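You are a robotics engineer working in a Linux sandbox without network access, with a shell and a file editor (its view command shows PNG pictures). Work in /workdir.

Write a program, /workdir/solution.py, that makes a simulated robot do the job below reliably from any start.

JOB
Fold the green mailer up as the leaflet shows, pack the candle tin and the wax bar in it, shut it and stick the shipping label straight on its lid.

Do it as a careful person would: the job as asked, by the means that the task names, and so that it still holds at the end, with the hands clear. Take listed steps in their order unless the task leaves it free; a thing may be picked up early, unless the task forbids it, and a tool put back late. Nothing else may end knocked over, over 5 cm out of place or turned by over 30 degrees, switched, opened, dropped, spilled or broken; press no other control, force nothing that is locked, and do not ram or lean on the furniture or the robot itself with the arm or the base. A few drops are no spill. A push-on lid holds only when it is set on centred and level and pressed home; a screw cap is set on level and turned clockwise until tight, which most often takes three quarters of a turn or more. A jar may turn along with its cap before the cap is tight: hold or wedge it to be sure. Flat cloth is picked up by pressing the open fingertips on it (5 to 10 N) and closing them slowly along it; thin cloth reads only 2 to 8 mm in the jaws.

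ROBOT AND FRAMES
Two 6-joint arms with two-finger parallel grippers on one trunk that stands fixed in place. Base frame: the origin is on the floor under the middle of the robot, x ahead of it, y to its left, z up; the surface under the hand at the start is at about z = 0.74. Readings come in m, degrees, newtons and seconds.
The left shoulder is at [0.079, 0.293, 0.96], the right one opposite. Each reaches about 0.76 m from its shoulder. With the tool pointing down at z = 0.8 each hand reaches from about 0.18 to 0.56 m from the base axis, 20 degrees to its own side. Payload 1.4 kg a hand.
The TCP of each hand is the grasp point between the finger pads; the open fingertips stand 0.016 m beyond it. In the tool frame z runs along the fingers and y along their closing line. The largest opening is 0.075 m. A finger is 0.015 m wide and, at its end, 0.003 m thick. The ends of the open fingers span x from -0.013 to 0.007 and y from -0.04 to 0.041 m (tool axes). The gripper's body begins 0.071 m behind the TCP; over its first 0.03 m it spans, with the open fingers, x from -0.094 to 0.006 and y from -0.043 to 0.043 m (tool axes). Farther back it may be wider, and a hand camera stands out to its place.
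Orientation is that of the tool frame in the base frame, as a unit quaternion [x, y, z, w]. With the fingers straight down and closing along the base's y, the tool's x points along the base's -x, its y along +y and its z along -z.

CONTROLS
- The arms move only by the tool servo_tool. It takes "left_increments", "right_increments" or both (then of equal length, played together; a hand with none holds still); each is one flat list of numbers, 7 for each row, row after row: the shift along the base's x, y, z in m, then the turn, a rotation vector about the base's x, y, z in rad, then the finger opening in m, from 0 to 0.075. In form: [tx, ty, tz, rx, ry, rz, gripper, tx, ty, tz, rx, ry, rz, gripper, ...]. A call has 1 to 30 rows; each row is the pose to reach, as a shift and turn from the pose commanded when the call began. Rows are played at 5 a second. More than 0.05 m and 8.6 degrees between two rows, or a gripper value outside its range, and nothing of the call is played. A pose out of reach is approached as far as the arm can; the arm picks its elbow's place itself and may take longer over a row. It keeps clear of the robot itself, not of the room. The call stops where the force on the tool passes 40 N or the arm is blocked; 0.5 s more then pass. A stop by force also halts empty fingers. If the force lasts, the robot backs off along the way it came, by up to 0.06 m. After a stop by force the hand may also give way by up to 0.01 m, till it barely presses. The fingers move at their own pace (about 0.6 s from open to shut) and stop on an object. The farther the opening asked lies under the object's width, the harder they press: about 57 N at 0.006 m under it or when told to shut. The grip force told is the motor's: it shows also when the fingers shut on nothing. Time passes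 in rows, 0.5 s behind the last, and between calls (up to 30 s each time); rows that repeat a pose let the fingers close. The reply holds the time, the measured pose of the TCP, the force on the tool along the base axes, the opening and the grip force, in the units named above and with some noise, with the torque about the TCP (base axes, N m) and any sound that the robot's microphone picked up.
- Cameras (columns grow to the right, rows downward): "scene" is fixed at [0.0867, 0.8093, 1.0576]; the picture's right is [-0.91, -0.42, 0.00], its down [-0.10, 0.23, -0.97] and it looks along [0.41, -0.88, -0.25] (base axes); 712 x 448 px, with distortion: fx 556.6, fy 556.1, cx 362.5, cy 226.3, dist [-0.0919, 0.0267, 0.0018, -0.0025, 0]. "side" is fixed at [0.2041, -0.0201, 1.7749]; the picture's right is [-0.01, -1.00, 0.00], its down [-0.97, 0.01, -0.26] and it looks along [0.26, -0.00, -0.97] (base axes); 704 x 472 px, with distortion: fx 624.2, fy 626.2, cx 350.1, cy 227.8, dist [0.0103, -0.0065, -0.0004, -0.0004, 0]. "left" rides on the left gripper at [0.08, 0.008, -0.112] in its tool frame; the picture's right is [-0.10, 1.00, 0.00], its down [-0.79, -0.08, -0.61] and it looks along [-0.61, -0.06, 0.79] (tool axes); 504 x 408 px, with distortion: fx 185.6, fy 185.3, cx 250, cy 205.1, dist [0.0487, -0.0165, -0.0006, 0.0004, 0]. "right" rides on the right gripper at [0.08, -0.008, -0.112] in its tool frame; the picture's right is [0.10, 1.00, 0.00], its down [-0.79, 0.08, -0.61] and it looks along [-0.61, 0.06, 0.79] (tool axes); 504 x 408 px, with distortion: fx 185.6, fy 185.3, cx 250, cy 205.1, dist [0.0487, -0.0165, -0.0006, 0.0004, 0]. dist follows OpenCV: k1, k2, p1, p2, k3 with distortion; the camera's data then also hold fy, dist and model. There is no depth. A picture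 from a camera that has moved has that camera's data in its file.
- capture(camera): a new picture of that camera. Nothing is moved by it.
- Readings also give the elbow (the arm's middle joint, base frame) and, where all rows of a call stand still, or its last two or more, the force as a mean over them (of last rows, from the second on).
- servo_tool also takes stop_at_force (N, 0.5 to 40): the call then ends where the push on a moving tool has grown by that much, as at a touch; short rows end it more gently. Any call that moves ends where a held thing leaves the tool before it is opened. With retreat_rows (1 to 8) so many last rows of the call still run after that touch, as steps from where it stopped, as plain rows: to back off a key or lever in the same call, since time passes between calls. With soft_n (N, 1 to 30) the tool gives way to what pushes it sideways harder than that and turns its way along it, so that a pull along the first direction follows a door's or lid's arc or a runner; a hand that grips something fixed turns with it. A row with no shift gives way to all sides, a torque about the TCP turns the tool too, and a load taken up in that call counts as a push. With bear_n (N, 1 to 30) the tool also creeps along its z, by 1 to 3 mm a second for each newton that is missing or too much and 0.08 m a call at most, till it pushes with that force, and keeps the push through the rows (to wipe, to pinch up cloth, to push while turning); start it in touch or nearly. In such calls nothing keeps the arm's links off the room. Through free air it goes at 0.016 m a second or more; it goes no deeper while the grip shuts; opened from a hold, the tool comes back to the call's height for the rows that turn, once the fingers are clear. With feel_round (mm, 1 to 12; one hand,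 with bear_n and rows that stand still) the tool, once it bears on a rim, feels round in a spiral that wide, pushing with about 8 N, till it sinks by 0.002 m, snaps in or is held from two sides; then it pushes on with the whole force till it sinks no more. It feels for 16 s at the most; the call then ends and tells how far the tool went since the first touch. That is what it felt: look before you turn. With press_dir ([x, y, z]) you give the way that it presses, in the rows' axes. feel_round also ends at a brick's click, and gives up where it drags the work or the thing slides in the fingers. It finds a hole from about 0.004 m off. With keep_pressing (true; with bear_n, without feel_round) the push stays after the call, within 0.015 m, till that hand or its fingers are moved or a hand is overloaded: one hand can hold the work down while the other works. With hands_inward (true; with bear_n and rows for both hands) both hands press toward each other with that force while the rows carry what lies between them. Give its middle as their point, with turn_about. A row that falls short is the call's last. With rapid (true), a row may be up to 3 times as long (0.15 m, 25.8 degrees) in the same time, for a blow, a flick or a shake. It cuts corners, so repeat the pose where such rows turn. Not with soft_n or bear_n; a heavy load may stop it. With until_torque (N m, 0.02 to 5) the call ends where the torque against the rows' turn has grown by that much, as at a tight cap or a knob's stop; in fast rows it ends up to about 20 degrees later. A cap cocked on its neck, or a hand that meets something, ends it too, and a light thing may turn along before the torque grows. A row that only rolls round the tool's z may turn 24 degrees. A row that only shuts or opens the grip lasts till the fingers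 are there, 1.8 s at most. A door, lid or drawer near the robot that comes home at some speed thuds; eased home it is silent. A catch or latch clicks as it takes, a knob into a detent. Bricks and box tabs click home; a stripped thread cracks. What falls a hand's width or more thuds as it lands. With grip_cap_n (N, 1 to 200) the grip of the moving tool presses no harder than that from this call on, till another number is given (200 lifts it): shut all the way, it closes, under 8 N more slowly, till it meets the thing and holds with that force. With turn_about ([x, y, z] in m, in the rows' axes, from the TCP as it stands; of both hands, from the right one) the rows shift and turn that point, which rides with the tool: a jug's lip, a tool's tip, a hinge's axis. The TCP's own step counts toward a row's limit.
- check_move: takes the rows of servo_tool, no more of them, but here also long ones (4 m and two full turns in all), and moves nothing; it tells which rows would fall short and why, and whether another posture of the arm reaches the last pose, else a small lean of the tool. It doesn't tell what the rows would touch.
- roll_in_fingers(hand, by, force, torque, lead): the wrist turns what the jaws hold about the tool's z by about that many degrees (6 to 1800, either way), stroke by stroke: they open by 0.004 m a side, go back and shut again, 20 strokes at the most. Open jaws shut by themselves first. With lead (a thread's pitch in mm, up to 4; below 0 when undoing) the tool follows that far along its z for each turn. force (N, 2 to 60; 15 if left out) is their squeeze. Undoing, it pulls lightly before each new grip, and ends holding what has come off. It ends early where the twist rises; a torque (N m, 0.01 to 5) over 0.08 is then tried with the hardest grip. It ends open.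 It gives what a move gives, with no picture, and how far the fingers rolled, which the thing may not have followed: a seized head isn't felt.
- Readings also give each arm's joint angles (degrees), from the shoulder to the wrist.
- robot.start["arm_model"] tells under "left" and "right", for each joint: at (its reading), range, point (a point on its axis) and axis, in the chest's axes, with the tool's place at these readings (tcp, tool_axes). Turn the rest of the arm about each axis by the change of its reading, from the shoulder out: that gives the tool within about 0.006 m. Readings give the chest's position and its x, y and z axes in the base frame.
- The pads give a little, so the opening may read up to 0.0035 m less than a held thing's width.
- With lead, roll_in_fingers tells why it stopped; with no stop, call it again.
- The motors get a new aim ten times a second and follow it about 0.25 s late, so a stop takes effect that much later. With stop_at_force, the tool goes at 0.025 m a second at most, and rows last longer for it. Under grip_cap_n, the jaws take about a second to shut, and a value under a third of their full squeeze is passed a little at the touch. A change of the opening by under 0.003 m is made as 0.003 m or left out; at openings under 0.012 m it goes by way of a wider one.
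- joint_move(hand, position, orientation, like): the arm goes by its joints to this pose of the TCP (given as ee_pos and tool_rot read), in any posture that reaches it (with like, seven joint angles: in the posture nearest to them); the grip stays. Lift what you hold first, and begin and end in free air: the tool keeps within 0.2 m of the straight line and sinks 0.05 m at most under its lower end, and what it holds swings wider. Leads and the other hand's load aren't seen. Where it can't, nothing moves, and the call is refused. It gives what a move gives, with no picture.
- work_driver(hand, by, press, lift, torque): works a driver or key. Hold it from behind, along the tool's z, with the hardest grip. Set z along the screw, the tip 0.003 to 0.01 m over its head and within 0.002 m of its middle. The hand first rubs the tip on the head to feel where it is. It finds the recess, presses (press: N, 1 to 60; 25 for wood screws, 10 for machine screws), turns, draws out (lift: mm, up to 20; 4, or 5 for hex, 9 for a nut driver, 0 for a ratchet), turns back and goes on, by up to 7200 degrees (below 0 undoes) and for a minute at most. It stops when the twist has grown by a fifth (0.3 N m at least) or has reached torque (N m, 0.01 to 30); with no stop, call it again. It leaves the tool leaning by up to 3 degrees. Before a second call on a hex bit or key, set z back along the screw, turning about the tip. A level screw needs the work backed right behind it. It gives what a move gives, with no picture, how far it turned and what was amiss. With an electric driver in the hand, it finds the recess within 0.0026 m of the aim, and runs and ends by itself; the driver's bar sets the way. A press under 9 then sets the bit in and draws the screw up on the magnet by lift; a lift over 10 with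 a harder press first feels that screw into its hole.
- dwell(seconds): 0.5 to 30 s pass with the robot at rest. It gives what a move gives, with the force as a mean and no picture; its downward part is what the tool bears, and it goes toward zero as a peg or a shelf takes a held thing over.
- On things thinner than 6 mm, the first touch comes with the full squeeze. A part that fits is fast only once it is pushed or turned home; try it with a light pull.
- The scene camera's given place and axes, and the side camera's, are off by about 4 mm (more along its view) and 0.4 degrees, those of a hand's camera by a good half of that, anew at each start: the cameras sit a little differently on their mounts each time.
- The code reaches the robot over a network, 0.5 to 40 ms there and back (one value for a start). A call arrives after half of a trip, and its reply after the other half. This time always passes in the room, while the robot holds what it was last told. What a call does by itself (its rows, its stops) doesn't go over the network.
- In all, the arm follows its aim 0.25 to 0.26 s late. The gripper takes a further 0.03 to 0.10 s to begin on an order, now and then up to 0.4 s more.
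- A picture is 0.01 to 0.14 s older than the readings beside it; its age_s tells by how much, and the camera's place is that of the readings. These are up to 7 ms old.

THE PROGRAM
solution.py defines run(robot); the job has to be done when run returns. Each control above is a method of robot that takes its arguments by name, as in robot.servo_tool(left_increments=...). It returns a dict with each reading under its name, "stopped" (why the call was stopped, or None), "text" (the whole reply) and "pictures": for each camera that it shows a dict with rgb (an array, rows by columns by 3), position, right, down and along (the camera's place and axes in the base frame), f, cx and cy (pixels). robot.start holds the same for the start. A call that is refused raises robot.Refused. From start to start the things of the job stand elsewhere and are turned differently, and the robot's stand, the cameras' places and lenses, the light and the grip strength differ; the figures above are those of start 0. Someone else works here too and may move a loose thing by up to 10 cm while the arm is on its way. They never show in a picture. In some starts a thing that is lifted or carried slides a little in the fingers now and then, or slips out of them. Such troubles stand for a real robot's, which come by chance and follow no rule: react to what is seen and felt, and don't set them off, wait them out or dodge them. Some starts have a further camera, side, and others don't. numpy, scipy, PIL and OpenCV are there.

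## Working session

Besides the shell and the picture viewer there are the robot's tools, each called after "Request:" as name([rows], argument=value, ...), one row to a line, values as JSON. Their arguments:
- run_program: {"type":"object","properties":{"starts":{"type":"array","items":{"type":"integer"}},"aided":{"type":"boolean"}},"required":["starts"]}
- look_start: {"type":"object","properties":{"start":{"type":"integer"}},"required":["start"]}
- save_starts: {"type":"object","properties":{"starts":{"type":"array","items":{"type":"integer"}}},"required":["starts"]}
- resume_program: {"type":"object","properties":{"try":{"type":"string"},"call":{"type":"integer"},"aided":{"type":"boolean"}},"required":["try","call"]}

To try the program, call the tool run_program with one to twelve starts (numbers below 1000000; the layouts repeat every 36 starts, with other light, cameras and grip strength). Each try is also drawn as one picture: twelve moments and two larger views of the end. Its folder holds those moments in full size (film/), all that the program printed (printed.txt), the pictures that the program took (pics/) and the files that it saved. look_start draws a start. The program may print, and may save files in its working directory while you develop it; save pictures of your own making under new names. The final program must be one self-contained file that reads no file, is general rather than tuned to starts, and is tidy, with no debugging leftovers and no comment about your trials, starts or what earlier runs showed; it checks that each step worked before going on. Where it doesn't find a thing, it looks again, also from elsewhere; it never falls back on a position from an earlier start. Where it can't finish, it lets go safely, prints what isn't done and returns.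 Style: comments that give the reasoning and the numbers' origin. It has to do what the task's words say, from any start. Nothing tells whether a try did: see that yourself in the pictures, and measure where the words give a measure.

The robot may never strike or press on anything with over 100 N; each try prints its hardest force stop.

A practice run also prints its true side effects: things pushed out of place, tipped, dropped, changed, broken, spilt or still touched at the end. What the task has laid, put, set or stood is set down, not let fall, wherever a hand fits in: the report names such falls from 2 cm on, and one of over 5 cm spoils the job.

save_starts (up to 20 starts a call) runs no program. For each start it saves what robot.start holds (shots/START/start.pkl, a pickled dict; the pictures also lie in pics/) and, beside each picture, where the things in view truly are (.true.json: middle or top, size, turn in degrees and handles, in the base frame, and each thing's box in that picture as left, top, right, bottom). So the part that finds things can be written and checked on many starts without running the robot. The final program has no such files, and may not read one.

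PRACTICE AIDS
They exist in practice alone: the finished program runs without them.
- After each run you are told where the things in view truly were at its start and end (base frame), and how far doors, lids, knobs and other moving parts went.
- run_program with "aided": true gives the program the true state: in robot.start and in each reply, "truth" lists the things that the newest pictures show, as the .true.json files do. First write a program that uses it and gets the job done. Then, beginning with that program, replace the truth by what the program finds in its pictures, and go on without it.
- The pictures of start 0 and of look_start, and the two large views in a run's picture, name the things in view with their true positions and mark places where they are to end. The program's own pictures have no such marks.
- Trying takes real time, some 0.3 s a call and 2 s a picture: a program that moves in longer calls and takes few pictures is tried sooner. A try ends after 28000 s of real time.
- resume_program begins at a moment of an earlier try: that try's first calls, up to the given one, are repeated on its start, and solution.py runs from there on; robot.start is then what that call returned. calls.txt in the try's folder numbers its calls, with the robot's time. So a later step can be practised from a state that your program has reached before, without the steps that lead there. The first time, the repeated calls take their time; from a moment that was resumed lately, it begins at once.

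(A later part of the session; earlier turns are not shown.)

```bash
cd /workdir; cat src/a_model.py src/c_move.py
```

```text
"""Fold the green mailer, pack it, shut it and label it.

Lengths are in mm and angles in degrees, except at the robot's interface.  The box frame has
its origin under the middle of the floor panel, u towards the lid, v to the left, z up.
"""
import re
from collections import namedtuple
from functools import cached_property

import cv2
import numpy as np
from scipy.ndimage import binary_opening, distance_transform_edt, map_coordinates
from scipy.spatial.transform import Rotation

L, R = "left", "right"
SIGN = {L: 1, R: -1}
OTHER = {L: R, R: L}
X, Y, Z = np.eye(3)
TABLE = 740.0


class Trouble(Exception):
    """A step did not work and could not be put right."""


def vec(*a):
    return np.array(a, float)


def unit(a):
    return a / (np.linalg.norm(a, axis=-1, keepdims=True) + 1e-12)


def sin(a):
    return np.sin(np.radians(a))


def cos(a):
    return np.cos(np.radians(a))


def wrap(angle):
    return (angle + 180) % 360 - 180


def heading(way):
    return np.degrees(np.arctan2(way[1], way[0]))


def rot(v):
    """Matrix of a rotation vector in degrees."""
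    return cv2.Rodrigues(np.radians(v))[0]


def rotvec(m):
    return np.degrees(Rotation.from_matrix(m).as_rotvec())


# ------------------------------------------------------------------------------ the blank

def blank_panels():
    """(name, parent, point on the crease, direction away from it, outline) of each panel.

    The outlines were measured in rectified hand-camera pictures of the flat blank.
    """
    def whole(half):
        return half + [(u, -v) for u, v in half[::-1]]

    panels = [
        ("floor", None, (0, 0), (1, 0), whole([(46.5, 93), (-46.5, 93)])),
        ("front", "floor", (-46.5, 0), (-1, 0),
         whole([(-46.5, 90), (-109.5, 90), (-109.5, 11), (-101, 7), (-98.5, 0.1)])),
        ("back", "floor", (46.5, 0), (1, 0), whole([(109.5, 90), (46.5, 90)])),
        ("lid", "back", (109.5, 0), (1, 0), whole([(199, 82.5), (109.5, 82.5)])),
        ("tuck", "lid", (199, 0), (1, 0),
         whole([(255, 57), (253.5, 64.7), (249, 71), (242.7, 75.5), (235, 77), (199, 77)])),
    ]
    ear = [(106, 90), (106, 108), (91, 132), (52, 132), (50, 128), (50, 90)]
    wing = [(191, 82.5), (173, 136), (148, 136), (136, 127), (125, 115), (116, 100), (111, 82.5)]
    for side, s in SIGN.items():
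        for name, parent, v0, outline in (
                ("front ear", "front", 90, [(-u, v) for u, v in ear[::-1]]),
                ("back ear", "back", 90, ear),
                ("wing", "lid", 82.5, wing),
                ("outer", "floor", 93, [(48, 93), (48, 156), (-48, 156), (-48, 93)]),
                ("top", side + " outer", 156, [(44, 156), (44, 163), (-44, 163), (-44, 156)]),
                ("inner", side + " top", 163, [(44, 163), (41.5, 224), (-41.5, 224), (-44, 163)])):
            panels.append((f"{side} {name}", parent, (0, s * v0), (0, s),
                           [(u, s * v) for u, v in outline[::s]]))
    return panels


PANELS = blank_panels()
PANEL = {p[0]: k for k, p in enumerate(PANELS)}
HALF_CARD = 1.5
CHART_ZERO = 260


def blank_chart():
    """The flat blank as a picture of panel numbers, a pixel a mm, -1 where there is no card."""
    chart = np.full((2 * CHART_ZERO, 2 * CHART_ZERO), -1, np.int16)
    for k, panel in enumerate(PANELS):
        corners = np.round((np.array(panel[4])[:, ::-1] + CHART_ZERO) * 16).astype(np.int32)
        cv2.fillPoly(chart, [corners], k, shift=4)
    return chart


def blank_rim(spacing=4.0):
    """Points along the panels' borders: panel number, place and outward direction."""
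    rim = []
    for k, panel in enumerate(PANELS):
        corners = np.c_[panel[4], np.zeros(len(panel[4]))]
        for a, b in zip(corners, np.roll(corners, -1, 0)):
            n = int(np.linalg.norm(b - a) / spacing)
            rim += [(k, a + (b - a) * (i + 1) / (n + 1), np.cross(unit(b - a), Z))
                    for i in range(n if n > 1 else 0)]
    return [np.array(column) for column in zip(*rim)]


CHART = blank_chart()
RIM_PANEL, RIM, RIM_OUT = blank_rim()


def panel_poses(box, creases):
    """Rotation and shift that take each panel from the flat blank into the base frame."""
    turn = rot(box[5] * Z) @ rot(vec(box[3], box[4], 0))
    turns, shifts = [turn], [box[:3] + HALF_CARD * turn[:, 2]]
    for (_, parent, point, (du, dv), _), angle in zip(PANELS[1:], creases):
        k, point = PANEL[parent], vec(*point, 0)
        turns.append(turns[k] @ rot(angle * vec(dv, -du, 0)))
        shifts.append(shifts[k] + (turns[k] - turns[-1]) @ point)
    return np.array(turns), np.array(shifts)


def meets_card(eye, rays, poses):
    """Which of these lines of sight meet the card."""
    hit = np.zeros(len(rays), bool)
    for k, (turn, shift) in enumerate(zip(*poses)):
        start, way = (eye - shift) @ turn, rays @ turn
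        for face in (-HALF_CARD, HALF_CARD):
            far = (face - start[2]) / (way[:, 2] + 1e-12)
            uv = start[:2] + far[:, None] * way[:, :2] + CHART_ZERO + 0.5
            uv = np.clip(uv, 0, 2 * CHART_ZERO - 1).astype(int)
            hit |= (far > 0) & (CHART[uv[:, 0], uv[:, 1]] == k)
    return hit


# ------------------------------------------------------------------------------ the arms

TIP, CAMERA = vec(0, 0, 16), vec(100, 0, -122)
RAILS = np.array([(x, y, -70) for x in (-20, -90) for y in (-78, 78)])  # the ends of the jaws' guides


def joint_axes(hand, place, turn):
    """Axes of the six joints and a point on each, with the tool at this pose.

    The link lengths are those of the robot's arm model; the elbow is always up.
    """
    shoulder = vec(60, 300 * SIGN[hand], 960)
    wrist = place + turn @ vec(-44, 0, -166.6)
    out = unit((wrist - shoulder) * vec(1, 1, 0))
    across = np.cross(Z, out)
    down = unit(turn[:, 2] - (turn[:, 2] @ across) * across)
    upper, lower = shoulder + 20 * out, wrist - 74 * down
    span = np.linalg.norm(lower - upper)
    bend = np.arccos(np.clip((264 ** 2 + span ** 2 - 252.2 ** 2) / (2 * 264 * span), -1, 1))
    elbow = upper + 264 * rot(-np.degrees(bend) * across) @ unit(lower - upper)
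    axes = [Z, across, across, across, np.cross(down, across), turn[:, 2]]
    return np.array(axes), np.array([shoulder, upper, elbow, lower, wrist, wrist])


def leeway(hand, way):
    """Least room, in degrees or mm, that a pose leaves to the joints' stops and the robot's body."""
    def angle(a, b, axis):
        return np.degrees(np.arctan2(np.cross(a, b) @ axis, a @ b))

    axes, (_, upper, elbow, lower, wrist, _) = joint_axes(hand, way.place, way.turn)
    parts = way.place + np.vstack([RAILS, CAMERA]) @ way.turn.T
    parts = np.vstack([parts, wrist - 35 * (X + Z), lower - 35 * (X + Z)])
    return min(516 - np.linalg.norm(lower - upper),
               88 - abs(angle(lower - elbow, wrist - lower, axes[3]) - 13.8),
               88 - abs(angle(wrist - lower, axes[5], axes[4])),
               118 - abs(angle(-axes[4], way.turn[:, 0], axes[5])),
               np.maximum(parts[:, 0] - 152, parts[:, 2] - 920).min())


def bent(axes, points, errors):
    """Rotation and shift of the hand when the joints are off by these errors."""
    turn, shift = np.eye(3), np.zeros(3)
    for axis, point, error in list(zip(axes, points, errors))[::-1]:
        step = rot(axis * error)
        turn, shift = step @ turn, step @ (shift - point) + point
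    return turn, shift


def strain(axes, points, tip, force):
    """By how much the soft joints lag their command when the fingertips push with this force."""
    stiffness = vec(4, 3.5, 2.5, 0.35, 0.3, 0.16)  # N m a degree, from the readings under load
    return np.cross(axes, tip - points) @ force / 1000 / stiffness


def overshot(hand, place, turn, force):
    """The command that makes the fingertips push with this force at this pose."""
    axes, points = joint_axes(hand, place, turn)
    extra, shift = bent(axes, points, strain(axes, points, place + turn @ TIP, force))
    return extra @ place + shift, extra @ turn


# ------------------------------------------------------------------------------ moving

# TCP, orientation, opening, and the force in N that the fingertips push with there.
Way = namedtuple("Way", "place turn gap load")
MOST_TRIM = vec(12, 12, 10, 4, 4, 4)


def tool(hand, side=0, ahead=0, twist=0):
    """Orientation of a hand that points down, its wrist leaning to its own side and back.

    With twist 0 the jaws close along v and the fingers' broad backs face the lid; with twist 90
    they close along u and the backs face the other hand.
    """
    s = SIGN[hand]
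    return rot(-ahead * Y) @ rot(-s * side * X) @ rot(-s * twist * Z) @ np.diag([-1.0, 1, -1])


class Frame:
    """A level frame on the table: where the box is, or where it is to be."""

    def __init__(self, x, y, yaw=0.0, lift=0.0):
        self.origin, self.yaw, self.turn = vec(x, y, TABLE + lift), yaw, rot(yaw * Z)
        self.u, self.v = self.turn[:, 0], self.turn[:, 1]

    def at(self, u, v, z=0):
        return self.origin + self.turn @ vec(u, v, z)

    def place(self, points):
        return self.origin + points @ self.turn.T

    def local(self, point):
        return (point - self.origin) @ self.turn

    def shifted(self, u=0, v=0, z=0):
        x, y, height = self.at(u, v, z)
        return Frame(x, y, self.yaw, height - TABLE)

    def pose(self, point, turn, gap, part=TIP, load=(0, 0, 0)):
        """Waypoint that has this part of the tool at this point."""
        return Way(self.at(*point) - self.turn @ turn @ part, self.turn @ turn, gap,
                   self.turn @ vec(*load))


class Rig:
    """The robot's controls, in true poses."""

    def __init__(self, robot):
        self.robot = robot
        self.read, self.force, self.width, self.holds = {}, {}, {}, {}
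        self.clicks, self.trim = 0, {hand: np.zeros(6) for hand in SIGN}
        self.note(robot.start)
        self.belief = Belief(self.read)
        self.aim = {hand: (*self.read[hand], self.width[hand]) for hand in SIGN}
        self.goal = {hand: Way(*self.aim[hand], np.zeros(3)) for hand in SIGN}
        self.fixed = [name for name in robot.start["pictures"] if name not in SIGN]

    def note(self, reply):
        self.reply = reply
        self.clicks += "click" in str(reply.get("heard"))
        for hand in SIGN:
            self.read[hand] = (1000 * vec(*reply[hand + "_ee_pos"]),
                               Rotation.from_quat(reply[hand + "_tool_rot"]).as_matrix())
            self.force[hand] = vec(*reply[hand + "_force"])
            self.width[hand] = 1000 * reply[hand + "_finger_gap"]

    def point(self, hand, part=TIP):
        """Where this part of the tool truly is."""
        place, turn = self.belief.true_pose(hand, *self.read[hand], self.goal[hand].load)
        return place + turn @ part

    def box(self):
        return Frame(self.belief["x"], self.belief["y"], self.belief["yaw"])

    def play(self, ways, step=30.0, **options):
        """Take the hands through these waypoints, as read, together; tells if they got through."""
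        rows, legs = {hand: [self.aim[hand]] for hand in ways}, []
        for leg, goals in enumerate(zip(*ways.values())):
            self.goal.update(zip(ways, goals))
            moves = {}
            for hand, goal in zip(ways, goals):
                place, turn = overshot(hand, goal.place, goal.turn, goal.load)
                last = rows[hand][-1]
                moves[hand] = place - last[0], rotvec(turn @ last[1].T), goal.gap - last[2]
            count = 1 + int(max(max(np.linalg.norm(shift) / step, np.linalg.norm(turn) / 7)
                                for shift, turn, _ in moves.values()))
            legs += [leg] * count
            for hand, (shift, turn, opening) in moves.items():
                place, first, gap = rows[hand][-1]
                rows[hand] += [(place + f * shift, rot(f * turn) @ first, gap + f * opening)
                               for f in np.arange(1, count + 1) / count]
        for done in range(0, len(legs), 30):
            stop = self.send({hand: rows[hand][1 + done:31 + done] for hand in ways}, options)
            if stop:
                row = re.search(r"row (\d+) \((\w+) hand\): the held thing left", stop)
                if not row or row[2] in self.holds:
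                    self.goal = {hand: Way(*self.aim[hand], np.zeros(3)) for hand in SIGN}
                    return False
                # Card that was only caught between the jaws has come free: go on.
                leg = legs[min(done + int(row[1]), len(legs)) - 1]
                return self.play({hand: ways.get(hand, [self.goal[hand]] * (legs[-1] + 1))[leg:]
                                  for hand in SIGN}, step, **options)
        return True

    def send(self, rows, options):
        """Play up to 30 (place, turn, opening) rows; tells why they were stopped, if they were."""
        increments = {}
        for hand in rows:
            place, turn, _ = self.aim[hand]
            increments[hand + "_increments"] = [
                float(x) for row in rows[hand]
                for x in (*(row[0] - place) / 1000, *np.radians(rotvec(row[1] @ turn.T)),
                          np.clip(row[2] / 1000, 0, 0.075))]
            self.aim[hand] = rows[hand][-1]
        self.note(self.robot.servo_tool(**increments, **options))
        trace(*rows)  #dbg
        if self.reply["stopped"]:  # both arms now take their measured pose for their command
            self.aim = {hand: (*self.read[hand], self.aim[hand][2]) for hand in SIGN}
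        return self.reply["stopped"]

    def as_read(self, hand, way):
        return Way(*self.belief.read_pose(hand, way.place, way.turn, way.load), way.gap, way.load)

    def move(self, ways, **options):
        """Take the hands through these true waypoints: {hand: [Way, ...]}."""
        self.trim.update({hand: np.zeros(6) for hand in ways})
        return self.play({hand: [self.as_read(hand, way) for way in ways[hand]] for hand in ways},
                         **options)

    def nudge(self, hand, shift=0.0, **changes):
        """Go on from the last waypoint by this shift, or with another gap or load."""
        goal = self.goal[hand]
        return self.play({hand: [goal._replace(place=goal.place + shift, **changes)]})

    def track(self, ways, gain=0.6, **options):
        """Like move, but each waypoint makes up for part of the lag at the one before.

        Friction and weight leave the tool up to 10 mm behind.  Only for light pushes.
        """
        for step in zip(*ways.values()):
            aims = {hand: self.as_read(hand, way) for hand, way in zip(ways, step)}
            if not self.play({hand: [aim._replace(place=aim.place + self.trim[hand][:3],
                                                  turn=rot(self.trim[hand][3:]) @ aim.turn)]
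                              for hand, aim in aims.items()}, **options):
                return False
            for hand, aim in aims.items():
                lag = np.r_[aim.place - self.read[hand][0], rotvec(aim.turn @ self.read[hand][1].T)]
                self.trim[hand] = (self.trim[hand] + gain * lag).clip(-MOST_TRIM, MOST_TRIM)
        return True

    def settle(self, goals, rounds=2):
        """Go to these poses in free air, and make up for the lag."""
        self.trim.update({hand: np.zeros(6) for hand in goals})
        self.track({hand: [way] * (1 + rounds) for hand, way in goals.items()}, 0.8)

    def press(self, hand, force, step=1.5, most=21):
        """Lower a hand in small steps till it touches, then press down with this force."""
        for _ in range(int(most / step)):
            self.nudge(hand, -step * Z)
            if self.force[hand][2] > 6.5:  # going down through free air reads 2 to 4 N
                place, turn = self.read[hand]
                return self.play({hand: [Way(place, turn, self.goal[hand].gap, -force * Z)]})
        return False

    def slide(self, ways, force):
        """Take pressing fingertips along level ways, as read, so that they keep reading this force."""
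        trim = {hand: np.zeros(3) for hand in ways}
        for step in zip(*ways.values()):
            if not self.play({hand: [way._replace(place=way.place + trim[hand])] for hand, way in zip(ways, step)}, 10):
                return
            for hand, way in zip(ways, step):
                lag = 0.5 * (way.place - self.read[hand][0])
                trim[hand] = (trim[hand] + (*lag[:2], np.clip((self.force[hand][2] - force) / 8, -1.5, 2))).clip(-18, 18)

    def leave(self, hand, gap=26, by=55):
        """Open a hand and draw it back along its fingers."""
        self.nudge(hand, load=0 * Z, gap=gap)
        self.nudge(hand, -by * self.goal[hand].turn[:, 2])

    def picture(self, camera):
        pic = Picture(camera, self.robot.capture(camera=camera)["pictures"][camera])
        if camera in SIGN:
            self.belief.take_in(pic, *self.read[camera], self.goal[camera].load)
        else:
            self.belief.take_in(pic)
        return pic

    def look(self, *cameras, slid=0.0):
        """Fit the box in new pictures; it may have slid by so many mm since the last ones."""
        self.belief.loosen("box", vec(slid, slid, 0, 0, 0, slid / 3))
        pics = [self.picture(camera) for camera in cameras]
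        self.belief.fit(pics)
        return pics
```

```bash
cd /workdir; cat src/b_see.py
```

```text
# ------------------------------------------------------------------------------ seeing

def ramp(x, none, full):
    return np.clip((x - none) / (full - none), 0, 1)


def level_grid(xs, ys, height):
    return np.stack(np.meshgrid(xs, ys, [height], indexing="ij"), -1)[:, :, 0]


class Picture:
    """An undistorted picture with its camera, and which of its pixels are card or background."""

    def __init__(self, camera, data):
        self.camera = camera
        self.focal = vec(data["f"], data.get("fy", data["f"]))
        self.centre = vec(data["cx"], data["cy"])
        lens = np.vstack([np.c_[np.diag(self.focal), self.centre], Z])
        self.rgb = cv2.undistort(np.ascontiguousarray(data["rgb"]), lens,
                                 vec(*data.get("dist", [0] * 5)))
        axes = np.array([data["right"], data["down"], data["along"]], float).T
        self.read = Rotation.from_matrix(axes).as_matrix(), 1000 * vec(*data["position"])
        self.turn, self.eye = self.read
        smooth = cv2.GaussianBlur(self.rgb.astype(np.float32), (0, 0), 0.6)
        self.bright = smooth.mean(-1)
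        # The card scores about +0.3 and the table -0.25; the black hands could hide either.
        self.green = (smooth[..., 1] - smooth[..., 0]) / (self.bright + 10)
        self.card = self.green > 0.13
        self.bare = (self.green < -0.15) | ((self.green < 0.02) & (self.bright > 90))
        self.bare &= self.bright > 22

    def project(self, points, pose=None):
        turn, eye = pose or (self.turn, self.eye)
        local = (points - eye) @ turn
        return local[..., :2] / np.maximum(local[..., 2:], 1e-3) * self.focal + self.centre

    def rays(self, pixels):
        flat = (pixels - self.centre) / self.focal
        return np.concatenate([flat, np.ones_like(flat[..., :1])], -1) @ self.turn.T

    def on_plane(self, pixels, height):
        rays = self.rays(pixels)
        return self.eye + rays * (height - self.eye[2]) / rays[..., 2:]

    @staticmethod
    def sample(image, pixels):
        return map_coordinates(image.astype(np.float32), [pixels[..., 1], pixels[..., 0]], order=1)

    @cached_property
    def colours(self):
        """How much each pixel looks like each stuff, from 0 to 1.

        Colours are taken relative to the table's wood, which evens out the cameras' exposure and
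        cast.  The limits lie between the values measured on the things themselves.
        """
        red, green, blue = np.log(cv2.split(cv2.GaussianBlur(self.rgb + np.float32(6), (0, 0), 0.6)))
        maps = red - blue, green - (red + blue) / 2, (red + green + blue) / 3
        table = self.project(level_grid(np.arange(350, 750, 8), np.arange(-450, 500, 8), TABLE))
        warm, tint, light = seen = np.array([self.sample(m, table).ravel() for m in maps])
        wood = np.c_[(0.52, 0.08, 5.0), seen[:, (warm > 0.27) & (tint < 0.2) & (light > 3.9)]]
        wood = np.median(wood, 1)
        warm, tint, light = maps[0] / wood[0], maps[1] - wood[1], maps[2] - wood[2]
        white = ramp(warm, 0.8, 0.55) * ramp(light, 0.05, 0.3) * ramp(abs(tint), 0.2, 0.14)
        wood = ramp(warm, 0.55, 0.75) * ramp(warm, 1.5, 1.3) * ramp(abs(tint), 0.12, 0.07) * ramp(light, -1.1, -0.8)
        return {"white": white, "dull": 1 - white, "wood": wood, "ground": np.maximum(wood, self.card),
                "gold": ramp(warm, 1.15, 1.5), "purple": ramp(tint, -0.13, -0.22),
                "grey": ramp(warm, 0.6, 0.4) * ramp(light, 0.1, 0)}


class Belief:
    """Kalman filter over the arms' errors, the cameras' errors and the pose and creases of the box.

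    The tool lies up to 12 mm and 6 degrees from where it is read.  Most of that is a constant
    offset of each joint and a shift of the whole arm, which nearly cancel at the fingertips in the
    rest posture; the rest ("play") changes with the posture.  All are learnt by fitting the
    outline of the card, which is known to a fraction of a mm, in every picture.
    """
    OFFSET = vec(0.8, 0.8, 1.2, 2.5, 2.5, 2.5)
    PLAY = vec(0.15, 0.2, 0.25, 0.5, 0.5, 0.5)
    MOUNT = vec(1.2, 1.2, 3, 0.2, 0.2, 0.2)
    GIVE = 0.2  # the gears give by this share of the motors' lag, which no reading shows
    STAND = vec(4, 4, 7, 0.35, 0.35, 0.35)

    def __init__(self, rest):
        spreads = {"box": vec(8, 8, 0.3, 0.2, 0.2, 3), "creases": np.full(len(PANELS) - 1, 0.3),
                   "scene": self.STAND, "side": self.STAND}
        for hand in SIGN:
            spreads.update({hand: self.MOUNT, hand + " offset": self.OFFSET, hand + " play": self.PLAY,
                            hand + " shift": vec(5, 5, 5)})
        ends = np.cumsum([len(s) for s in spreads.values()])
        self.at = {name: np.arange(end - len(s), end) for (name, s), end in zip(spreads.items(), ends)}
        self.at.update(zip(list(PANEL)[1:], self.at["creases"]))
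        self.at.update(zip(("x", "y", "z", "roll", "pitch", "yaw"), self.at["box"]))
        self.x = np.zeros(ends[-1])
        self.cov = np.diag(np.concatenate(list(spreads.values())) ** 2)
        for hand, (place, turn) in rest.items():
            axes, points = joint_axes(hand, place, turn)
            tie = np.eye(len(self.x))
            tie[np.ix_(self.at[hand + " shift"], self.at[hand + " offset"])] = (
                np.radians(np.cross(axes, points - place)).T)
            self.cov = tie @ self.cov @ tie.T
        self.x[self.at["z"]] = TABLE
        self.posture = {hand: np.zeros((6, 3)) for hand in SIGN}

    def __getitem__(self, name):
        return self.x[self.at[name]]

    def spread(self, name):
        return np.sqrt(np.diag(self.cov))[self.at[name]]

    def expect(self, name, value, spread):
        """Forget what was known of these values; this is what they should be now."""
        at = self.at[name]
        self.x[at] = value
        self.cov[at, :] = self.cov[:, at] = 0
        self.cov[at, at] = np.square(spread)

    def loosen(self, name, spread):
        self.cov[self.at[name], self.at[name]] += np.square(spread)

    def kept(self, hand, axes):
        """Share of the play last seen that still holds in another posture."""
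        return 0.9 * np.exp(-np.sum((axes - self.posture[hand]) ** 2))

    def true_pose(self, hand, place, turn, load):
        axes, points = joint_axes(hand, place, turn)
        errors = self[hand + " offset"] + self.kept(hand, axes) * self[hand + " play"]
        errors -= self.GIVE * strain(axes, points, place + turn @ TIP, load)
        extra, shift = bent(axes, points, errors)
        return extra @ place + shift + self[hand + " shift"], extra @ turn

    def read_pose(self, hand, place, turn, load):
        """What the arm has to read for its tool to be truly at this pose."""
        aim, aim_turn = place, turn
        for _ in range(3):
            got, got_turn = self.true_pose(hand, aim, aim_turn, load)
            aim_turn = turn @ got_turn.T @ aim_turn
            aim = aim + place - got
        return aim, aim_turn

    def poses(self, x=None):
        x = self.x if x is None else x
        return panel_poses(x[self.at["box"]], x[self.at["creases"]])

    def camera_pose(self, pic, x):
        turn, eye = pic.read
        mount = x[self.at[pic.camera]]
        turn, eye = turn @ rot(mount[3:]), eye + turn @ mount[:3]
        if pic.camera in SIGN:
            errors = x[self.at[pic.camera + " offset"]] + x[self.at[pic.camera + " play"]]
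            extra, shift = bent(*pic.joints, errors - self.GIVE * pic.strain)
            turn, eye = extra @ turn, extra @ eye + shift + x[self.at[pic.camera + " shift"]]
        return turn, eye

    def take_in(self, pic, place=None, turn=None, load=None):
        """Give a new picture its camera's pose; a hand's picture comes with the tool's reading."""
        if pic.camera in SIGN:
            pic.joints = joint_axes(pic.camera, place, turn)
            pic.strain = strain(*pic.joints, place + turn @ TIP, load)
            kept, at = self.kept(pic.camera, pic.joints[0]), self.at[pic.camera + " play"]
            self.x[at] *= kept
            self.cov[at, :] *= kept
            self.cov[:, at] *= kept
            self.loosen(pic.camera + " play", self.PLAY * np.sqrt(1 - kept ** 2))
            self.posture[pic.camera] = pic.joints[0]
        pic.turn, pic.eye = self.camera_pose(pic, self.x)

    def outline(self, pic):
        """Border points that should stand against the background, with their outward normals."""
        turns, shifts = poses = self.poses()
        turns, shifts = turns[RIM_PANEL], shifts[RIM_PANEL]
        points = np.einsum("nij,nj->ni", turns, RIM) + shifts
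        out, up = np.einsum("nij,nj->ni", turns, RIM_OUT), turns[:, :, 2]
        pixels = pic.project(points)
        along = unit(pic.project(points + np.cross(up, out)) - pixels + 1e-9)
        normals = along[:, ::-1] * vec(1, -1)
        normals *= np.sign(np.sum((pic.project(points + out) - pixels) * normals, 1))[:, None]
        # The cut edges are brown like the table, so the green ends with the face that is seen.
        face = np.sign(np.sum((pic.eye - points) * up, 1))[:, None]
        pixels = pic.project(points + face * up * HALF_CARD)
        good = np.all((pixels > 4) & (pixels < vec(*pic.card.shape[::-1]) - 5), 1)
        good &= np.abs(np.sum(unit(pic.eye - points) * up, 1)) > 0.15
        good &= (face[:, 0] > 0) | (points[:, 2] > self["z"] + 6)  # a wall's foot is lost in shadow
        cut = np.sum((pic.project(points - face * up * HALF_CARD) - pixels) * normals, 1).clip(0)
        for beyond in (1.5, 4):
            rays = pic.rays(pixels + (cut[:, None] + beyond) * normals)
            good[good] = ~meets_card(pic.eye, rays[good], poses)
        return RIM_PANEL[good], (RIM + face * Z * HALF_CARD)[good], normals[good]

    def slopes(self, pic, panels, points, normals):
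        """Pixels of these points, and how far they move along their normals with each value."""
        def pixels(x, poses=None, pose=None):
            turns, shifts = poses or self.poses(x)
            world = np.einsum("nij,nj->ni", turns[panels], points) + shifts[panels]
            return pic.project(world, pose or self.camera_pose(pic, x))

        now, poses = pixels(self.x), self.poses()
        slopes = np.zeros((len(points), len(self.x)))
        for name, at in self.at.items():
            if np.ndim(at) and (name in ("box", "creases") or name.split()[0] == pic.camera):
                for i in at:
                    x = self.x.copy()
                    x[i] += 0.05
                    moved = pixels(x, poses if name.split()[0] == pic.camera else None)
                    slopes[:, i] = np.sum((moved - now) * normals, 1) / 0.05
        return now, slopes

    @staticmethod
    def edges(pic, pixels, normals, reach):
        """Distance along each normal to the nearest step from card to background, or nan."""
        steps = np.arange(-reach.max() - 2, reach.max() + 2.1, 0.5)
        line = pixels[:, None] + steps[:, None] * normals[:, None]
        green, bare = pic.sample(pic.green, line), pic.sample(pic.bare, line) > 0.9
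        windows = np.lib.stride_tricks.sliding_window_view(green, 9, axis=1)
        drop = windows[..., 0] - windows[..., -1]
        good = (windows[..., 0] > 0.13) & bare[:, 8:] & (np.abs(steps[4:-4]) <= reach[:, None])
        score = np.where(good, drop * (1 - 0.3 * np.abs(steps[4:-4]) / reach[:, None]), 0)
        best, rows = score.argmax(1), np.arange(len(pixels))
        window = windows[rows, best]
        share = np.clip((window - window[:, -1:]) / (drop[rows, best, None] + 1e-9), 0, 1)
        return np.where(score.max(1) > 0.12, steps[best] + 0.5 * share.sum(1) - 0.25, np.nan)

    def fit(self, pics):
        """Fit everything to the card's outline in these pictures, coarse to fine.

        Returns the number of outline points that were found where the result has them.
        """
        prior, weight = self.x.copy(), np.linalg.inv(self.cov)
        total, gaps = weight, np.zeros(0)
        for reach in (26, 18, 12, 8, 5, 3, 3):
            rows, gaps = [np.zeros((0, len(prior)))], [[]]
            for pic in pics:
                panels, points, normals = self.outline(pic)
                if len(points):
                    pixels, slopes = self.slopes(pic, panels, points, normals)
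                    likely = 3 + 3 * np.sqrt(np.sum(slopes @ self.cov * slopes, 1))
                    found = self.edges(pic, pixels, normals, np.minimum(likely, reach))
                    rows.append(slopes[np.isfinite(found)])
                    gaps.append(found[np.isfinite(found)])
            rows, gaps, step = np.vstack(rows), np.concatenate(gaps), np.zeros(len(prior))
            for _ in range(4):
                # Neighbours share their errors, so each point counts as good to 1.5 px only.
                trust = 1 / 1.5 ** 2 / (1 + ((gaps - rows @ step) / (reach / 4)) ** 2)
                total = weight + rows.T * trust @ rows
                step = np.linalg.solve(total, rows.T * trust @ gaps + weight @ (prior - self.x))
            self.x += step
            for pic in pics:
                pic.turn, pic.eye = self.camera_pose(pic, self.x)
        self.cov = np.linalg.inv(total)
        return int(np.sum(np.abs(gaps) < 1.5))

    def misfit(self, pics, x=None):
        """Area, in mm squared, where the pictures and this state of the box disagree."""
        poses, area = self.poses(x), 0
        for pic in pics:
            size = np.linalg.norm(self["box"][:3] - pic.eye) / pic.focal[0]
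            stride = max(1, round(3.5 / size))
            card, bare = pic.card[::stride, ::stride], pic.bare[::stride, ::stride]
            rays = pic.rays(stride * np.argwhere(card | bare)[:, ::-1])
            near = np.linalg.norm(np.cross(unit(rays), self["box"][:3] - pic.eye), axis=1) < 270
            wrong = meets_card(pic.eye, rays[near], poses) != card[card | bare][near]
            area += wrong.sum() * (stride * size) ** 2
        return area

    def choose(self, pics, names, options, spread):
        """Take the one of these values that explains the pictures best."""
        def misfit(option):
            x = self.x.copy()
            x[[self.at[name] for name in names]] = option
            return self.misfit(pics, x)

        best = min(options, key=misfit)
        for name, value in zip(names, np.atleast_1d(best)):
            self.expect(name, value, spread)


MAP_CELL = 4.0
MAP_X, MAP_Y = np.arange(-100, 1000, MAP_CELL), np.arange(-700, 800, MAP_CELL)


def from_above(pic, image, height=TABLE):
    """An image of this picture laid on a level plane, on the grid MAP_X by MAP_Y."""
    return pic.sample(image, pic.project(level_grid(MAP_X, MAP_Y, height)))


def find_blank(pics):
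    """(x, y, yaw) where the flat blank fits the pictures best, and the share of it that was seen."""
    votes = sum(from_above(pic, pic.card * 1.0 - pic.bare) for pic in pics).clip(-1, 1)
    shape = cv2.resize((CHART >= 0).astype(np.float32), None, fx=1 / MAP_CELL, fy=1 / MAP_CELL,
                       interpolation=cv2.INTER_AREA)
    shape, middle = np.pad(shape, 8), len(shape) / 2 + 7.5
    best = (-1, None)
    for yaw in range(-180, 180, 3):
        turned = cv2.warpAffine(shape, cv2.getRotationMatrix2D((middle, middle), yaw, 1), shape.shape)
        score = cv2.matchTemplate(votes, turned, cv2.TM_CCORR) / shape.sum()
        i, j = np.unravel_index(score.argmax(), score.shape)
        place = vec(MAP_X[i], MAP_Y[j]) + middle * MAP_CELL
        best = max(best, (score[i, j], (*place, yaw)), key=lambda b: b[0])
    return best[1], best[0]


def patch(u0, u1, v0, v1):
    """Weights of a rectangle with soft borders."""
    return lambda u, v: ramp(np.minimum.reduce([u - u0, u1 - u, v - v0, v1 - v]), -1, 1)


def ring(inner, outer):
    return lambda u, v: ramp(np.hypot(u, v), inner - 1, inner + 1) * ramp(np.hypot(u, v), outer + 1, outer - 1)


def border(u1, v1, wide):
    return lambda u, v: patch(-u1 - wide, u1 + wide, -v1 - wide, v1 + wide)(u, v) - patch(-u1, u1, -v1, v1)(u, v)


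# The height of each thing's top, and which colours lie where on it and round it.
TIN, WAX, LABEL, SHEET = "candle tin", "wax bar", "label on its feeder", "label"
TOP = {TIN: 20, WAX: 18, LABEL: 75, SHEET: 0}
LOOKS = {
    TIN: [("white", lambda u, v: ramp(np.hypot(u, v), 27, 0)), ("gold", ring(18, 30)), ("ground", ring(30, 42))],
    WAX: [("purple", patch(20, 38, -20, 20)), ("purple", patch(-38, -20, -20, 20)),
          ("white", patch(-17, 17, -10, 10)), ("ground", border(38, 20, 12))],
    LABEL: [("white", patch(-39, 39, -28, 28)), ("dull", border(39, 28, 8)), ("grey", patch(39, 80, -45, 45)),
            ("grey", patch(0, 80, 28, 50)), ("grey", patch(0, 80, -50, -28))],
    SHEET: [("white", patch(-39, 39, -28, 28)), ("dull", border(39, 28, 8))],
}


def match(pics, thing, origin, turn, half, cell, yaws):
    """(score, x, y, yaw) of the best fit of a thing in a frame, within `half` (x, y) of its origin.

    A picture's score is the product of how well each part of the thing shows its colour.
    """
    margin = int(90 / cell)
    xs, ys = (cell * np.arange(-int(h / cell) - margin, int(h / cell) + margin + 1) for h in half)
    grid = origin + level_grid(xs, ys, TOP[thing]) @ turn.T
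    views = [[pic.sample(pic.colours[colour], pic.project(grid)) for colour, _ in LOOKS[thing]] for pic in pics]
    near, best = cell * np.arange(-margin, margin + 1), (-1, 0, 0, 0)
    for yaw in yaws:
        u, v, _ = np.moveaxis(level_grid(near, near, 0) @ rot(yaw * Z), -1, 0)
        parts = [np.float32(where(u, v)) for _, where in LOOKS[thing]]
        score = sum(np.prod([cv2.matchTemplate(seen, part / part.sum(), cv2.TM_CCORR).clip(0)
                             for seen, part in zip(view, parts)], 0) for view in views)
        i, j = np.unravel_index(score.argmax(), score.shape)
        best = max(best, (score[i, j], xs[margin + i], ys[margin + j], yaw))
    return best


def table_edge(pics):
    """x of the table's near edge: the one step in colour that all cameras see along one line."""
    steps = 0
    for pic in pics:
        above = np.array([from_above(pic, np.log(channel + 6.0)) for channel in cv2.split(pic.rgb)])
        step = np.abs(np.roll(above, -2, 1) - np.roll(above, 2, 1)).sum(0)[:, np.abs(MAP_Y) < 450]
        steps += np.percentile(step, 60, axis=1).clip(0, 0.8)
    return MAP_X[np.argmax(steps * (MAP_X > 170) * (MAP_X < 400))]
```

```bash
cd /workdir; cat src/d_layout.py
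```

```text
# ------------------------------------------------------------------------------ making room

SHUT = 3  # opening at which the fingers act as one without squeezing each other
PACKING = 37  # lean at which the hand, flaring out behind the fingertips, fits between wall and lid
MIDDLE = (35, 0)  # of the smallest circle round the blank; its radius is 235
RADIUS = {TIN: 27, WAX: 43}
WIDTH = {TIN: 54, WAX: 40}
YAWS = {TIN: [0], WAX: range(-90, 90, 12), LABEL: range(-72, 73, 12), SHEET: range(-24, 25, 6)}
LEAST_SCORE = {TIN: 0.05, WAX: 0.12, LABEL: 0.3, SHEET: 0.3}  # clear views score 0.35, 0.7, 0.75, 0.75


def patches(*rectangles):
    """Points that cover these (u from, u to, v from, v to) rectangles."""
    return np.vstack([level_grid(np.linspace(a, b, 2 + (b - a) // 12), np.linspace(c, d, 2 + (d - c) // 12),
                                 0).reshape(-1, 3) for a, b, c, d in rectangles])


# For each stage: the room that the card and the low parts of the hands take; the x that suits the
# arms best; the x and y that they reach; how far beyond the table's edge the middle of the floor
# has to be; and a yaw that keeps the right hand's camera off the robot's body.
Stage = namedtuple("Stage", "room best xs ys past_edge yaw", defaults=[0])
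BODY = (-112, 200, -137, 137)
BLANK = [BODY, (200, 257, -78, 78), (-49, 49, -228, 228)]
DISC = patches((-235, 235, -235, 235))
STAGES = {
    "turn": Stage(DISC[np.linalg.norm(DISC, axis=1) < 237] + vec(*MIDDLE, 0), 430, (380, 480), (-60, 110), 90),
    "flat": Stage(patches(*BLANK, (-105, 50, -300, 0)), 385, (360, 460), (-60, 110), 92, 5),
    "back": Stage(patches(*BLANK, (110, 255, 50, 230)), 360, (350, 410), (-60, 110), 68),
    L: Stage(patches(BODY, (-60, 110, -290, 340)), 380, (360, 405), (-60, 110), 60),
    R: Stage(patches(BODY, (-60, 110, -340, 0)), 375, (360, 405), (-40, 140), 60),
    "stand": Stage(patches((-112, 200, -200, 137)), 360, (360, 400), (20, 140), 55),
    "shut": Stage(patches((-112, 125, -137, 210)), 450, (430, 460), (-30, 30), 60),
}


def cells(points):
    """Index of the map's cells under these points."""
    return tuple(np.clip((points[..., k] - axis[0]) / MAP_CELL + 0.5, 0, len(axis) - 1).astype(int)
                 for k, axis in enumerate((MAP_X, MAP_Y)))


def distance_map(points):
    taken = np.zeros((len(MAP_X), len(MAP_Y)), bool)
    taken[cells(points)] = True
    return MAP_CELL * distance_transform_edt(~taken)


class Layout(Rig):
    """Finds everything on the table, and moves the blank to where it can be folded."""

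    def look_round(self, x, y):
        """Pictures of the whole table, with the hands high up and this far ahead and apart."""
        self.move({hand: [Frame(x, SIGN[hand] * y).pose((0, 0, 215), tool(hand), 75)] for hand in SIGN})
        return [self.picture(camera) for camera in (*self.fixed, L, R)]

    def fit_blank(self, pics):
        """Fit the flat blank in these pictures, wherever it has got to."""
        (x, y, yaw), seen = find_blank(pics)
        if seen < 0.4:
            return False
        box = self.box()
        if np.linalg.norm(box.origin[:2] - (x, y)) > 15 or abs(wrap(box.yaw - yaw)) > 6:
            self.belief.expect("box", (x, y, TABLE, 0, 0, yaw), (8, 8, 0.3, 0.2, 0.2, 3))
        for group in [[p for p in pics if p.camera in self.fixed]] + [[p] for p in pics if p.camera in SIGN]:
            self.belief.fit(group)
        for pic in pics:
            pic.turn, pic.eye = self.belief.camera_pose(pic, self.belief.x)
        return True

    def locate(self, thing, pics, near=None, within=130):
        """The frame of a thing, on the whole table or near this frame; None if it is not seen."""
        origin, half = (near.origin, (within, within)) if near else (vec(500, 0, TABLE), (300, 640))
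        score, x, y, yaw = match(pics, thing, origin, np.eye(3), half, 3, YAWS[thing])
        saw(thing, score, origin + (x, y, 0), yaw)  #dbg
        if score < LEAST_SCORE[thing]:
            return None
        origin = origin + (x, y, 0)
        yaws = [0] if thing == TIN else yaw + np.arange(-8, 8.1)
        _, x, y, yaw = match(pics, thing, origin, np.eye(3), (6, 6), 1, yaws)
        saw(thing, None, origin + (x, y, 0), yaw)  #dbg
        return Frame(origin[0] + x, origin[1] + y, yaw, origin[2] - TABLE)

    def survey(self):
        """Find the blank, the things and the free table.  What one view hides, another shows."""
        pics = []
        for views, (x, y) in enumerate(((330, 130), (300, 330), (400, 230), (280, 200)), 1):
            new = self.look_round(x, y)
            pics += new * self.fit_blank(new)
            if views > 1 and pics:
                self.spots = {thing: self.locate(thing, pics) for thing in (TIN, WAX, LABEL)}
                if all(self.spots.values()):
                    return self.map_table(pics)
        raise Trouble("not all of the things can be seen")

    def map_table(self, pics):
        """Distance to what must not be touched.  Table that no camera has seen counts as taken."""
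        self.edge = table_edge(pics)
        free = np.max([from_above(pic, pic.colours["wood"]) for pic in pics], 0) > 0.5
        free |= (distance_map(self.box().place(patches(*BLANK))) < 12) | (MAP_X < self.edge + 20)[:, None]
        for thing in (TIN, WAX):
            free |= distance_map(self.spots[thing].origin) < RADIUS[thing] + 15
        taken = binary_opening(~free, np.ones((4, 4)))
        taken |= distance_map(self.spots[LABEL].place(patches((-40, 100, -52, 52)))) < 9
        self.clear = MAP_CELL * (distance_transform_edt(~taken) - distance_transform_edt(taken))

    def plan(self):
        """Choose the place of each stage: in reach, clear of the rest, and near the one before."""
        loose = np.min([distance_map(self.spots[thing].origin) - RADIUS[thing] for thing in (TIN, WAX)], 0)
        self.places, last = {}, self.box()
        for name, stage in STAGES.items():
            if name != "turn" or abs(wrap(last.yaw)) > 50:
                least_x = np.clip(self.edge + stage.past_edge, *stage.xs)
                places = level_grid(np.arange(stage.xs[1], least_x - 1, -5), np.arange(*stage.ys, 5), 0).reshape(-1, 3)
                room = stage.room @ rot(stage.yaw * Z).T
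                crowding = (20 - self.clear[cells(places[:, None] + room)].min(1)).clip(0)
                pushing = (10 - loose[cells(places[:, None] + room[room[:, 1] < 240])].min(1)).clip(0, 15)
                cost = (2 * abs(places[:, 0] - stage.best) + 0.3 * abs(places[:, 1] - last.origin[1])
                        + 0.004 * (places[:, 1] - np.mean(stage.ys)) ** 2 + 0.3 * crowding ** 2 + 3 * pushing)
                last = self.places[name] = Frame(*places[cost.argmin(), :2], stage.yaw)
        self.map_work()

    def map_work(self):
        """Distance to the ground that the card will sweep.  The hands pass over the small things."""
        swept, last = [], self.box()
        for stage, place in self.places.items():
            room = STAGES[stage].room
            swept.append(place.place(room[room[:, 1] < 240]))
            room = patches(*BLANK) if stage in ("turn", "flat", "back", L) else patches(BODY)
            for share in np.linspace(0.2, 1, 5):
                x, y, _ = last.origin + share * (place.origin - last.origin)
                swept.append(Frame(x, y, last.yaw + (stage != "turn") * share * wrap(place.yaw - last.yaw)).place(room))
            last = place
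        self.work = distance_map(np.vstack(swept))

    def at_thing(self, spot, z, gap, lean=PACKING):
        return spot.pose((0, 0, z), tool(L, 0, lean), gap)

    def grip_for(self, thing, spot, packing=True):
        """(frame, lean) with which the left hand can take a thing up at this spot, or None.

        For packing the lean is given, and the jaws must be square to the wax.  Just to move it,
        they may be askew by less than the angle of friction.
        """
        other, standing = TIN if thing == WAX else WAX, packing or self.belief["back"] > 20

        def room(frame, lean):
            low = self.at_thing(frame, 9, 75, lean)
            camera, jaws = low.place + low.turn @ CAMERA, frame.place(patches((-6, 12, -42, 42)))
            parts = np.vstack([jaws] + [camera * vec(1, 1, 0) + TABLE * Z] * (lean > 40))
            return min(leeway(L, low), leeway(L, self.at_thing(frame, 100, 75, lean)),
                       self.places["shut"].local(camera)[1] - 165 if standing else 99,
                       self.clear[cells(jaws)].min(), self.clear[cells(camera)] + 25,
                       np.linalg.norm(parts - self.spots[other].origin, axis=1).min() - RADIUS[other])

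        skews = [0] if packing else range(-32, 33, 8)
        turns = ([(spot.yaw + end + skew, abs(skew)) for end in (0, 180) for skew in skews] if thing == WAX
                 else [(yaw, 0) for yaw in range(-90, 91, 15)])
        grips = [(Frame(*spot.origin[:2], wrap(yaw)), lean, skew + abs(wrap(yaw)) / 10 + lean / 5)
                 for yaw, skew in turns for lean in ([PACKING] if packing else (20, 33, 45))]
        best = max(grips, key=lambda grip: 8 * min(room(*grip[:2]), 10) - grip[2])[:2]
        return best if room(*best) > 4 else None

    def parking_for(self, thing):
        """The nearest free place, out of the card's way, from where a thing can be packed."""
        start, other = self.spots[thing].origin, TIN if thing == WAX else WAX
        places = level_grid(np.arange(max(350, self.edge + 55), 600, 8), np.arange(180, 560, 8), TABLE).reshape(-1, 3)
        short = [RADIUS[thing] + 35 - self.clear[cells(places)], RADIUS[thing] + 25 - self.work[cells(places)],
                 115 - np.linalg.norm(places - self.spots[other].origin, axis=1),
                 RADIUS[thing] + 15 - distance_map(self.box().place(patches(*BLANK)))[cells(places)]]
        for x, y, _ in places[np.argsort(np.linalg.norm(places - start, axis=1) + 8 * np.clip(short, 0, None).sum(0))]:
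            if self.grip_for(thing, Frame(x + 15, y - 15)):
                return Frame(x, y)
        raise Trouble(f"there is no free place for the {thing}")

    def search(self, thing):
        for x, y in ((300, 330), (400, 250), (280, 200)):
            spot = self.locate(thing, self.look_round(x, y))
            if spot:
                return spot
        raise Trouble(f"the {thing} cannot be seen")

    def find_below(self, thing, frame, lean):
        """Hover over a thing and find it anew, as it may have been moved; tells if it is still there."""
        self.move({L: [self.at_thing(frame, z, 75, lean) for z in (110, 70)]})
        was, pics = self.spots[thing], [self.picture(L)]
        spot = self.locate(thing, pics, was, 24) or self.locate(thing, pics + [*map(self.picture, self.fixed)], was)
        if not spot:
            self.nudge(L, 100 * Z)
            spot = self.search(thing)
        self.spots[thing] = spot
        return np.linalg.norm(spot.origin - was.origin) < 18 and abs(wrap(2 * (spot.yaw - was.yaw))) < 30

    def has(self, thing):
        """Askew, the wax reads wider than it is."""
        return -5 < self.width[L] - WIDTH[thing] < (14 if thing == WAX else 5)

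    def take_up(self, thing, frame, lean):
        """Grip a thing with the left hand and lift it a little; tells if it came along."""
        was = self.spots[thing]
        if not self.find_below(thing, frame, lean):
            return False
        frame = Frame(*self.spots[thing].origin[:2], frame.yaw + wrap(2 * (self.spots[thing].yaw - was.yaw)) / 2)
        self.track({L: [self.at_thing(frame, z, 75, lean) for z in (45, 40, 25, 11, 10)]})
        self.play({L: [self.goal[L]._replace(gap=0)]}, grip_cap_n=20)
        if self.has(thing):
            self.holds[L] = thing
            self.track({L: [self.at_thing(frame, z, 0, lean) for z in (22, 40)]})
        if not self.has(thing):
            self.holds.pop(L, None)
            self.leave(L, 75)
        return L in self.holds

    def shove(self, thing):
        """Set a thing down where it is out of the way and handy."""
        grip = self.grip_for(thing, self.spots[thing], packing=False)
        if not grip:
            raise Trouble(f"the {thing} is out of reach")
        if self.take_up(thing, *grip):
            goal, lean = self.parking_for(thing), grip[1]
            self.move({L: [self.at_thing(goal, 42, 0, lean)]})
            self.track({L: [self.at_thing(goal, z, 0, lean) for z in (30, 18, 10)]})
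            del self.holds[L]
            self.nudge(L, gap=75)
            self.spots[thing] = goal
            self.nudge(L, 45 * Z)
            self.find_below(thing, goal, lean)

    def clear_the_way(self):
        """Move the tin and the wax if the card would meet them or the hand could not pack them."""
        for _ in range(6):
            amiss = [thing for thing in (TIN, WAX) if not self.grip_for(thing, self.spots[thing])
                     or self.work[cells(self.spots[thing].origin)] < RADIUS[thing] + 5]
            if amiss:
                self.shove(max(amiss, key=lambda thing: bool(self.grip_for(thing, self.spots[thing], False))))

    def finger_spots(self, shift, turn):
        """Two spots on the blank, far apart and abreast, that stay over the table during a stroke."""
        def places(pair, share):
            middle = self.box().at(*MIDDLE)
            return middle + share * shift + (self.box().place(pair) - middle) @ rot(share * turn * Z).T

        def cost(pair):
            least_x = min(places(pair, share)[:, 0].min() for share in (0, 1))
            return abs(heading(places(pair, 0.5)[0] - places(pair, 0.5)[1]) - 90) + 2 * max(0, self.edge + 20 - least_x)

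        pairs = [((0, 125), (0, -125)), ((78, 108), (-78, -108)), ((-78, 108), (78, -108)), ((-82, 0), (155, 0))]
        return dict(zip(SIGN, min((np.c_[pair[::way], (0, 0)] for pair in pairs for way in (1, -1)), key=cost)))

    def stroke(self, shift, turn):
        """Slide and turn the flat blank with two fingertips.

        The hands stand nearly upright, since a leaning finger that is pushed tip first jams.
        """
        def finger(hand, z):
            x, y, _ = self.box().place(spots[hand])
            return Frame(x, y).pose((0, 0, z), tool(hand, 10, np.interp(x, (420, 560), (0, 18)), 30), SHUT)

        was, spots = self.box(), self.finger_spots(shift, turn)
        high = max(self.point(hand)[2] for hand in SIGN) > TABLE + 90
        self.move({hand: [finger(hand, z) for z in (120, 45)[not high:]] for hand in SIGN})
        self.belief.loosen("box", vec(2, 2, 0, 0, 0, 1))
        self.fit_blank([self.picture(camera) for camera in (*self.fixed, L, R)])
        if np.linalg.norm(self.box().origin - was.origin) > 20:
            return
        self.settle({hand: finger(hand, 9) for hand in SIGN}, 1)
        for hand in SIGN:
            self.press(hand, 6)
        middle, ways = self.box().at(*MIDDLE), {}
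        steps = 2 + int((np.linalg.norm(shift) + 2.5 * abs(turn)) / 20)
        for hand in SIGN:
            start, arm, ways[hand] = self.goal[hand], self.point(hand) - middle, []
            for share in np.minimum(np.arange(1, steps + 2) / steps, 1):
                swung = rot(share * turn * Z) @ arm
                ways[hand].append(start._replace(place=start.place + share * shift + swung - arm, load=start.load
                                                 + 4 * unit(shift + np.radians(turn) * np.cross(Z, swung))))
        self.slide(ways, 11)
        self.play({hand: [Way(*self.read[hand], SHUT, 0 * Z)] for hand in SIGN})
        self.play({hand: [self.goal[hand]._replace(place=self.goal[hand].place + 40 * Z)] for hand in SIGN})
        yaw = wrap(self.belief["yaw"] + turn)
        origin = middle + shift - rot(yaw * Z) @ vec(*MIDDLE, 0)
        self.belief.expect("box", (*origin, 0, 0, yaw), (8, 8, 0.3, 0.2, 0.2, 3))
        self.fit_blank([self.picture(camera) for camera in (*self.fixed, L, R)])

    def drag(self, middle, yaw, near):
        """Bring the middle of the blank within `near` mm of a point, and turn it to this yaw."""
        for _ in range(8):
            shift, turn = middle - self.box().at(*MIDDLE), wrap(yaw - self.belief["yaw"])
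            if np.linalg.norm(shift) < near and abs(turn) < near / 2.5:
                return
            self.stroke(shift * vec(1, 1, 0), np.clip(turn, -50, 50))
        raise Trouble("the blank could not be slid into place")

    def lay_out(self):
        self.survey()
        self.plan()
        planned()  #dbg
        self.clear_the_way()
        mark()  #dbg
        if "turn" in self.places:
            middle = self.places["turn"].at(*MIDDLE)
            self.drag(middle, self.belief["yaw"], 25)
            self.drag(middle, 0, 50)
        self.drag(self.places["flat"].at(*MIDDLE), self.places["flat"].yaw, 12)
```

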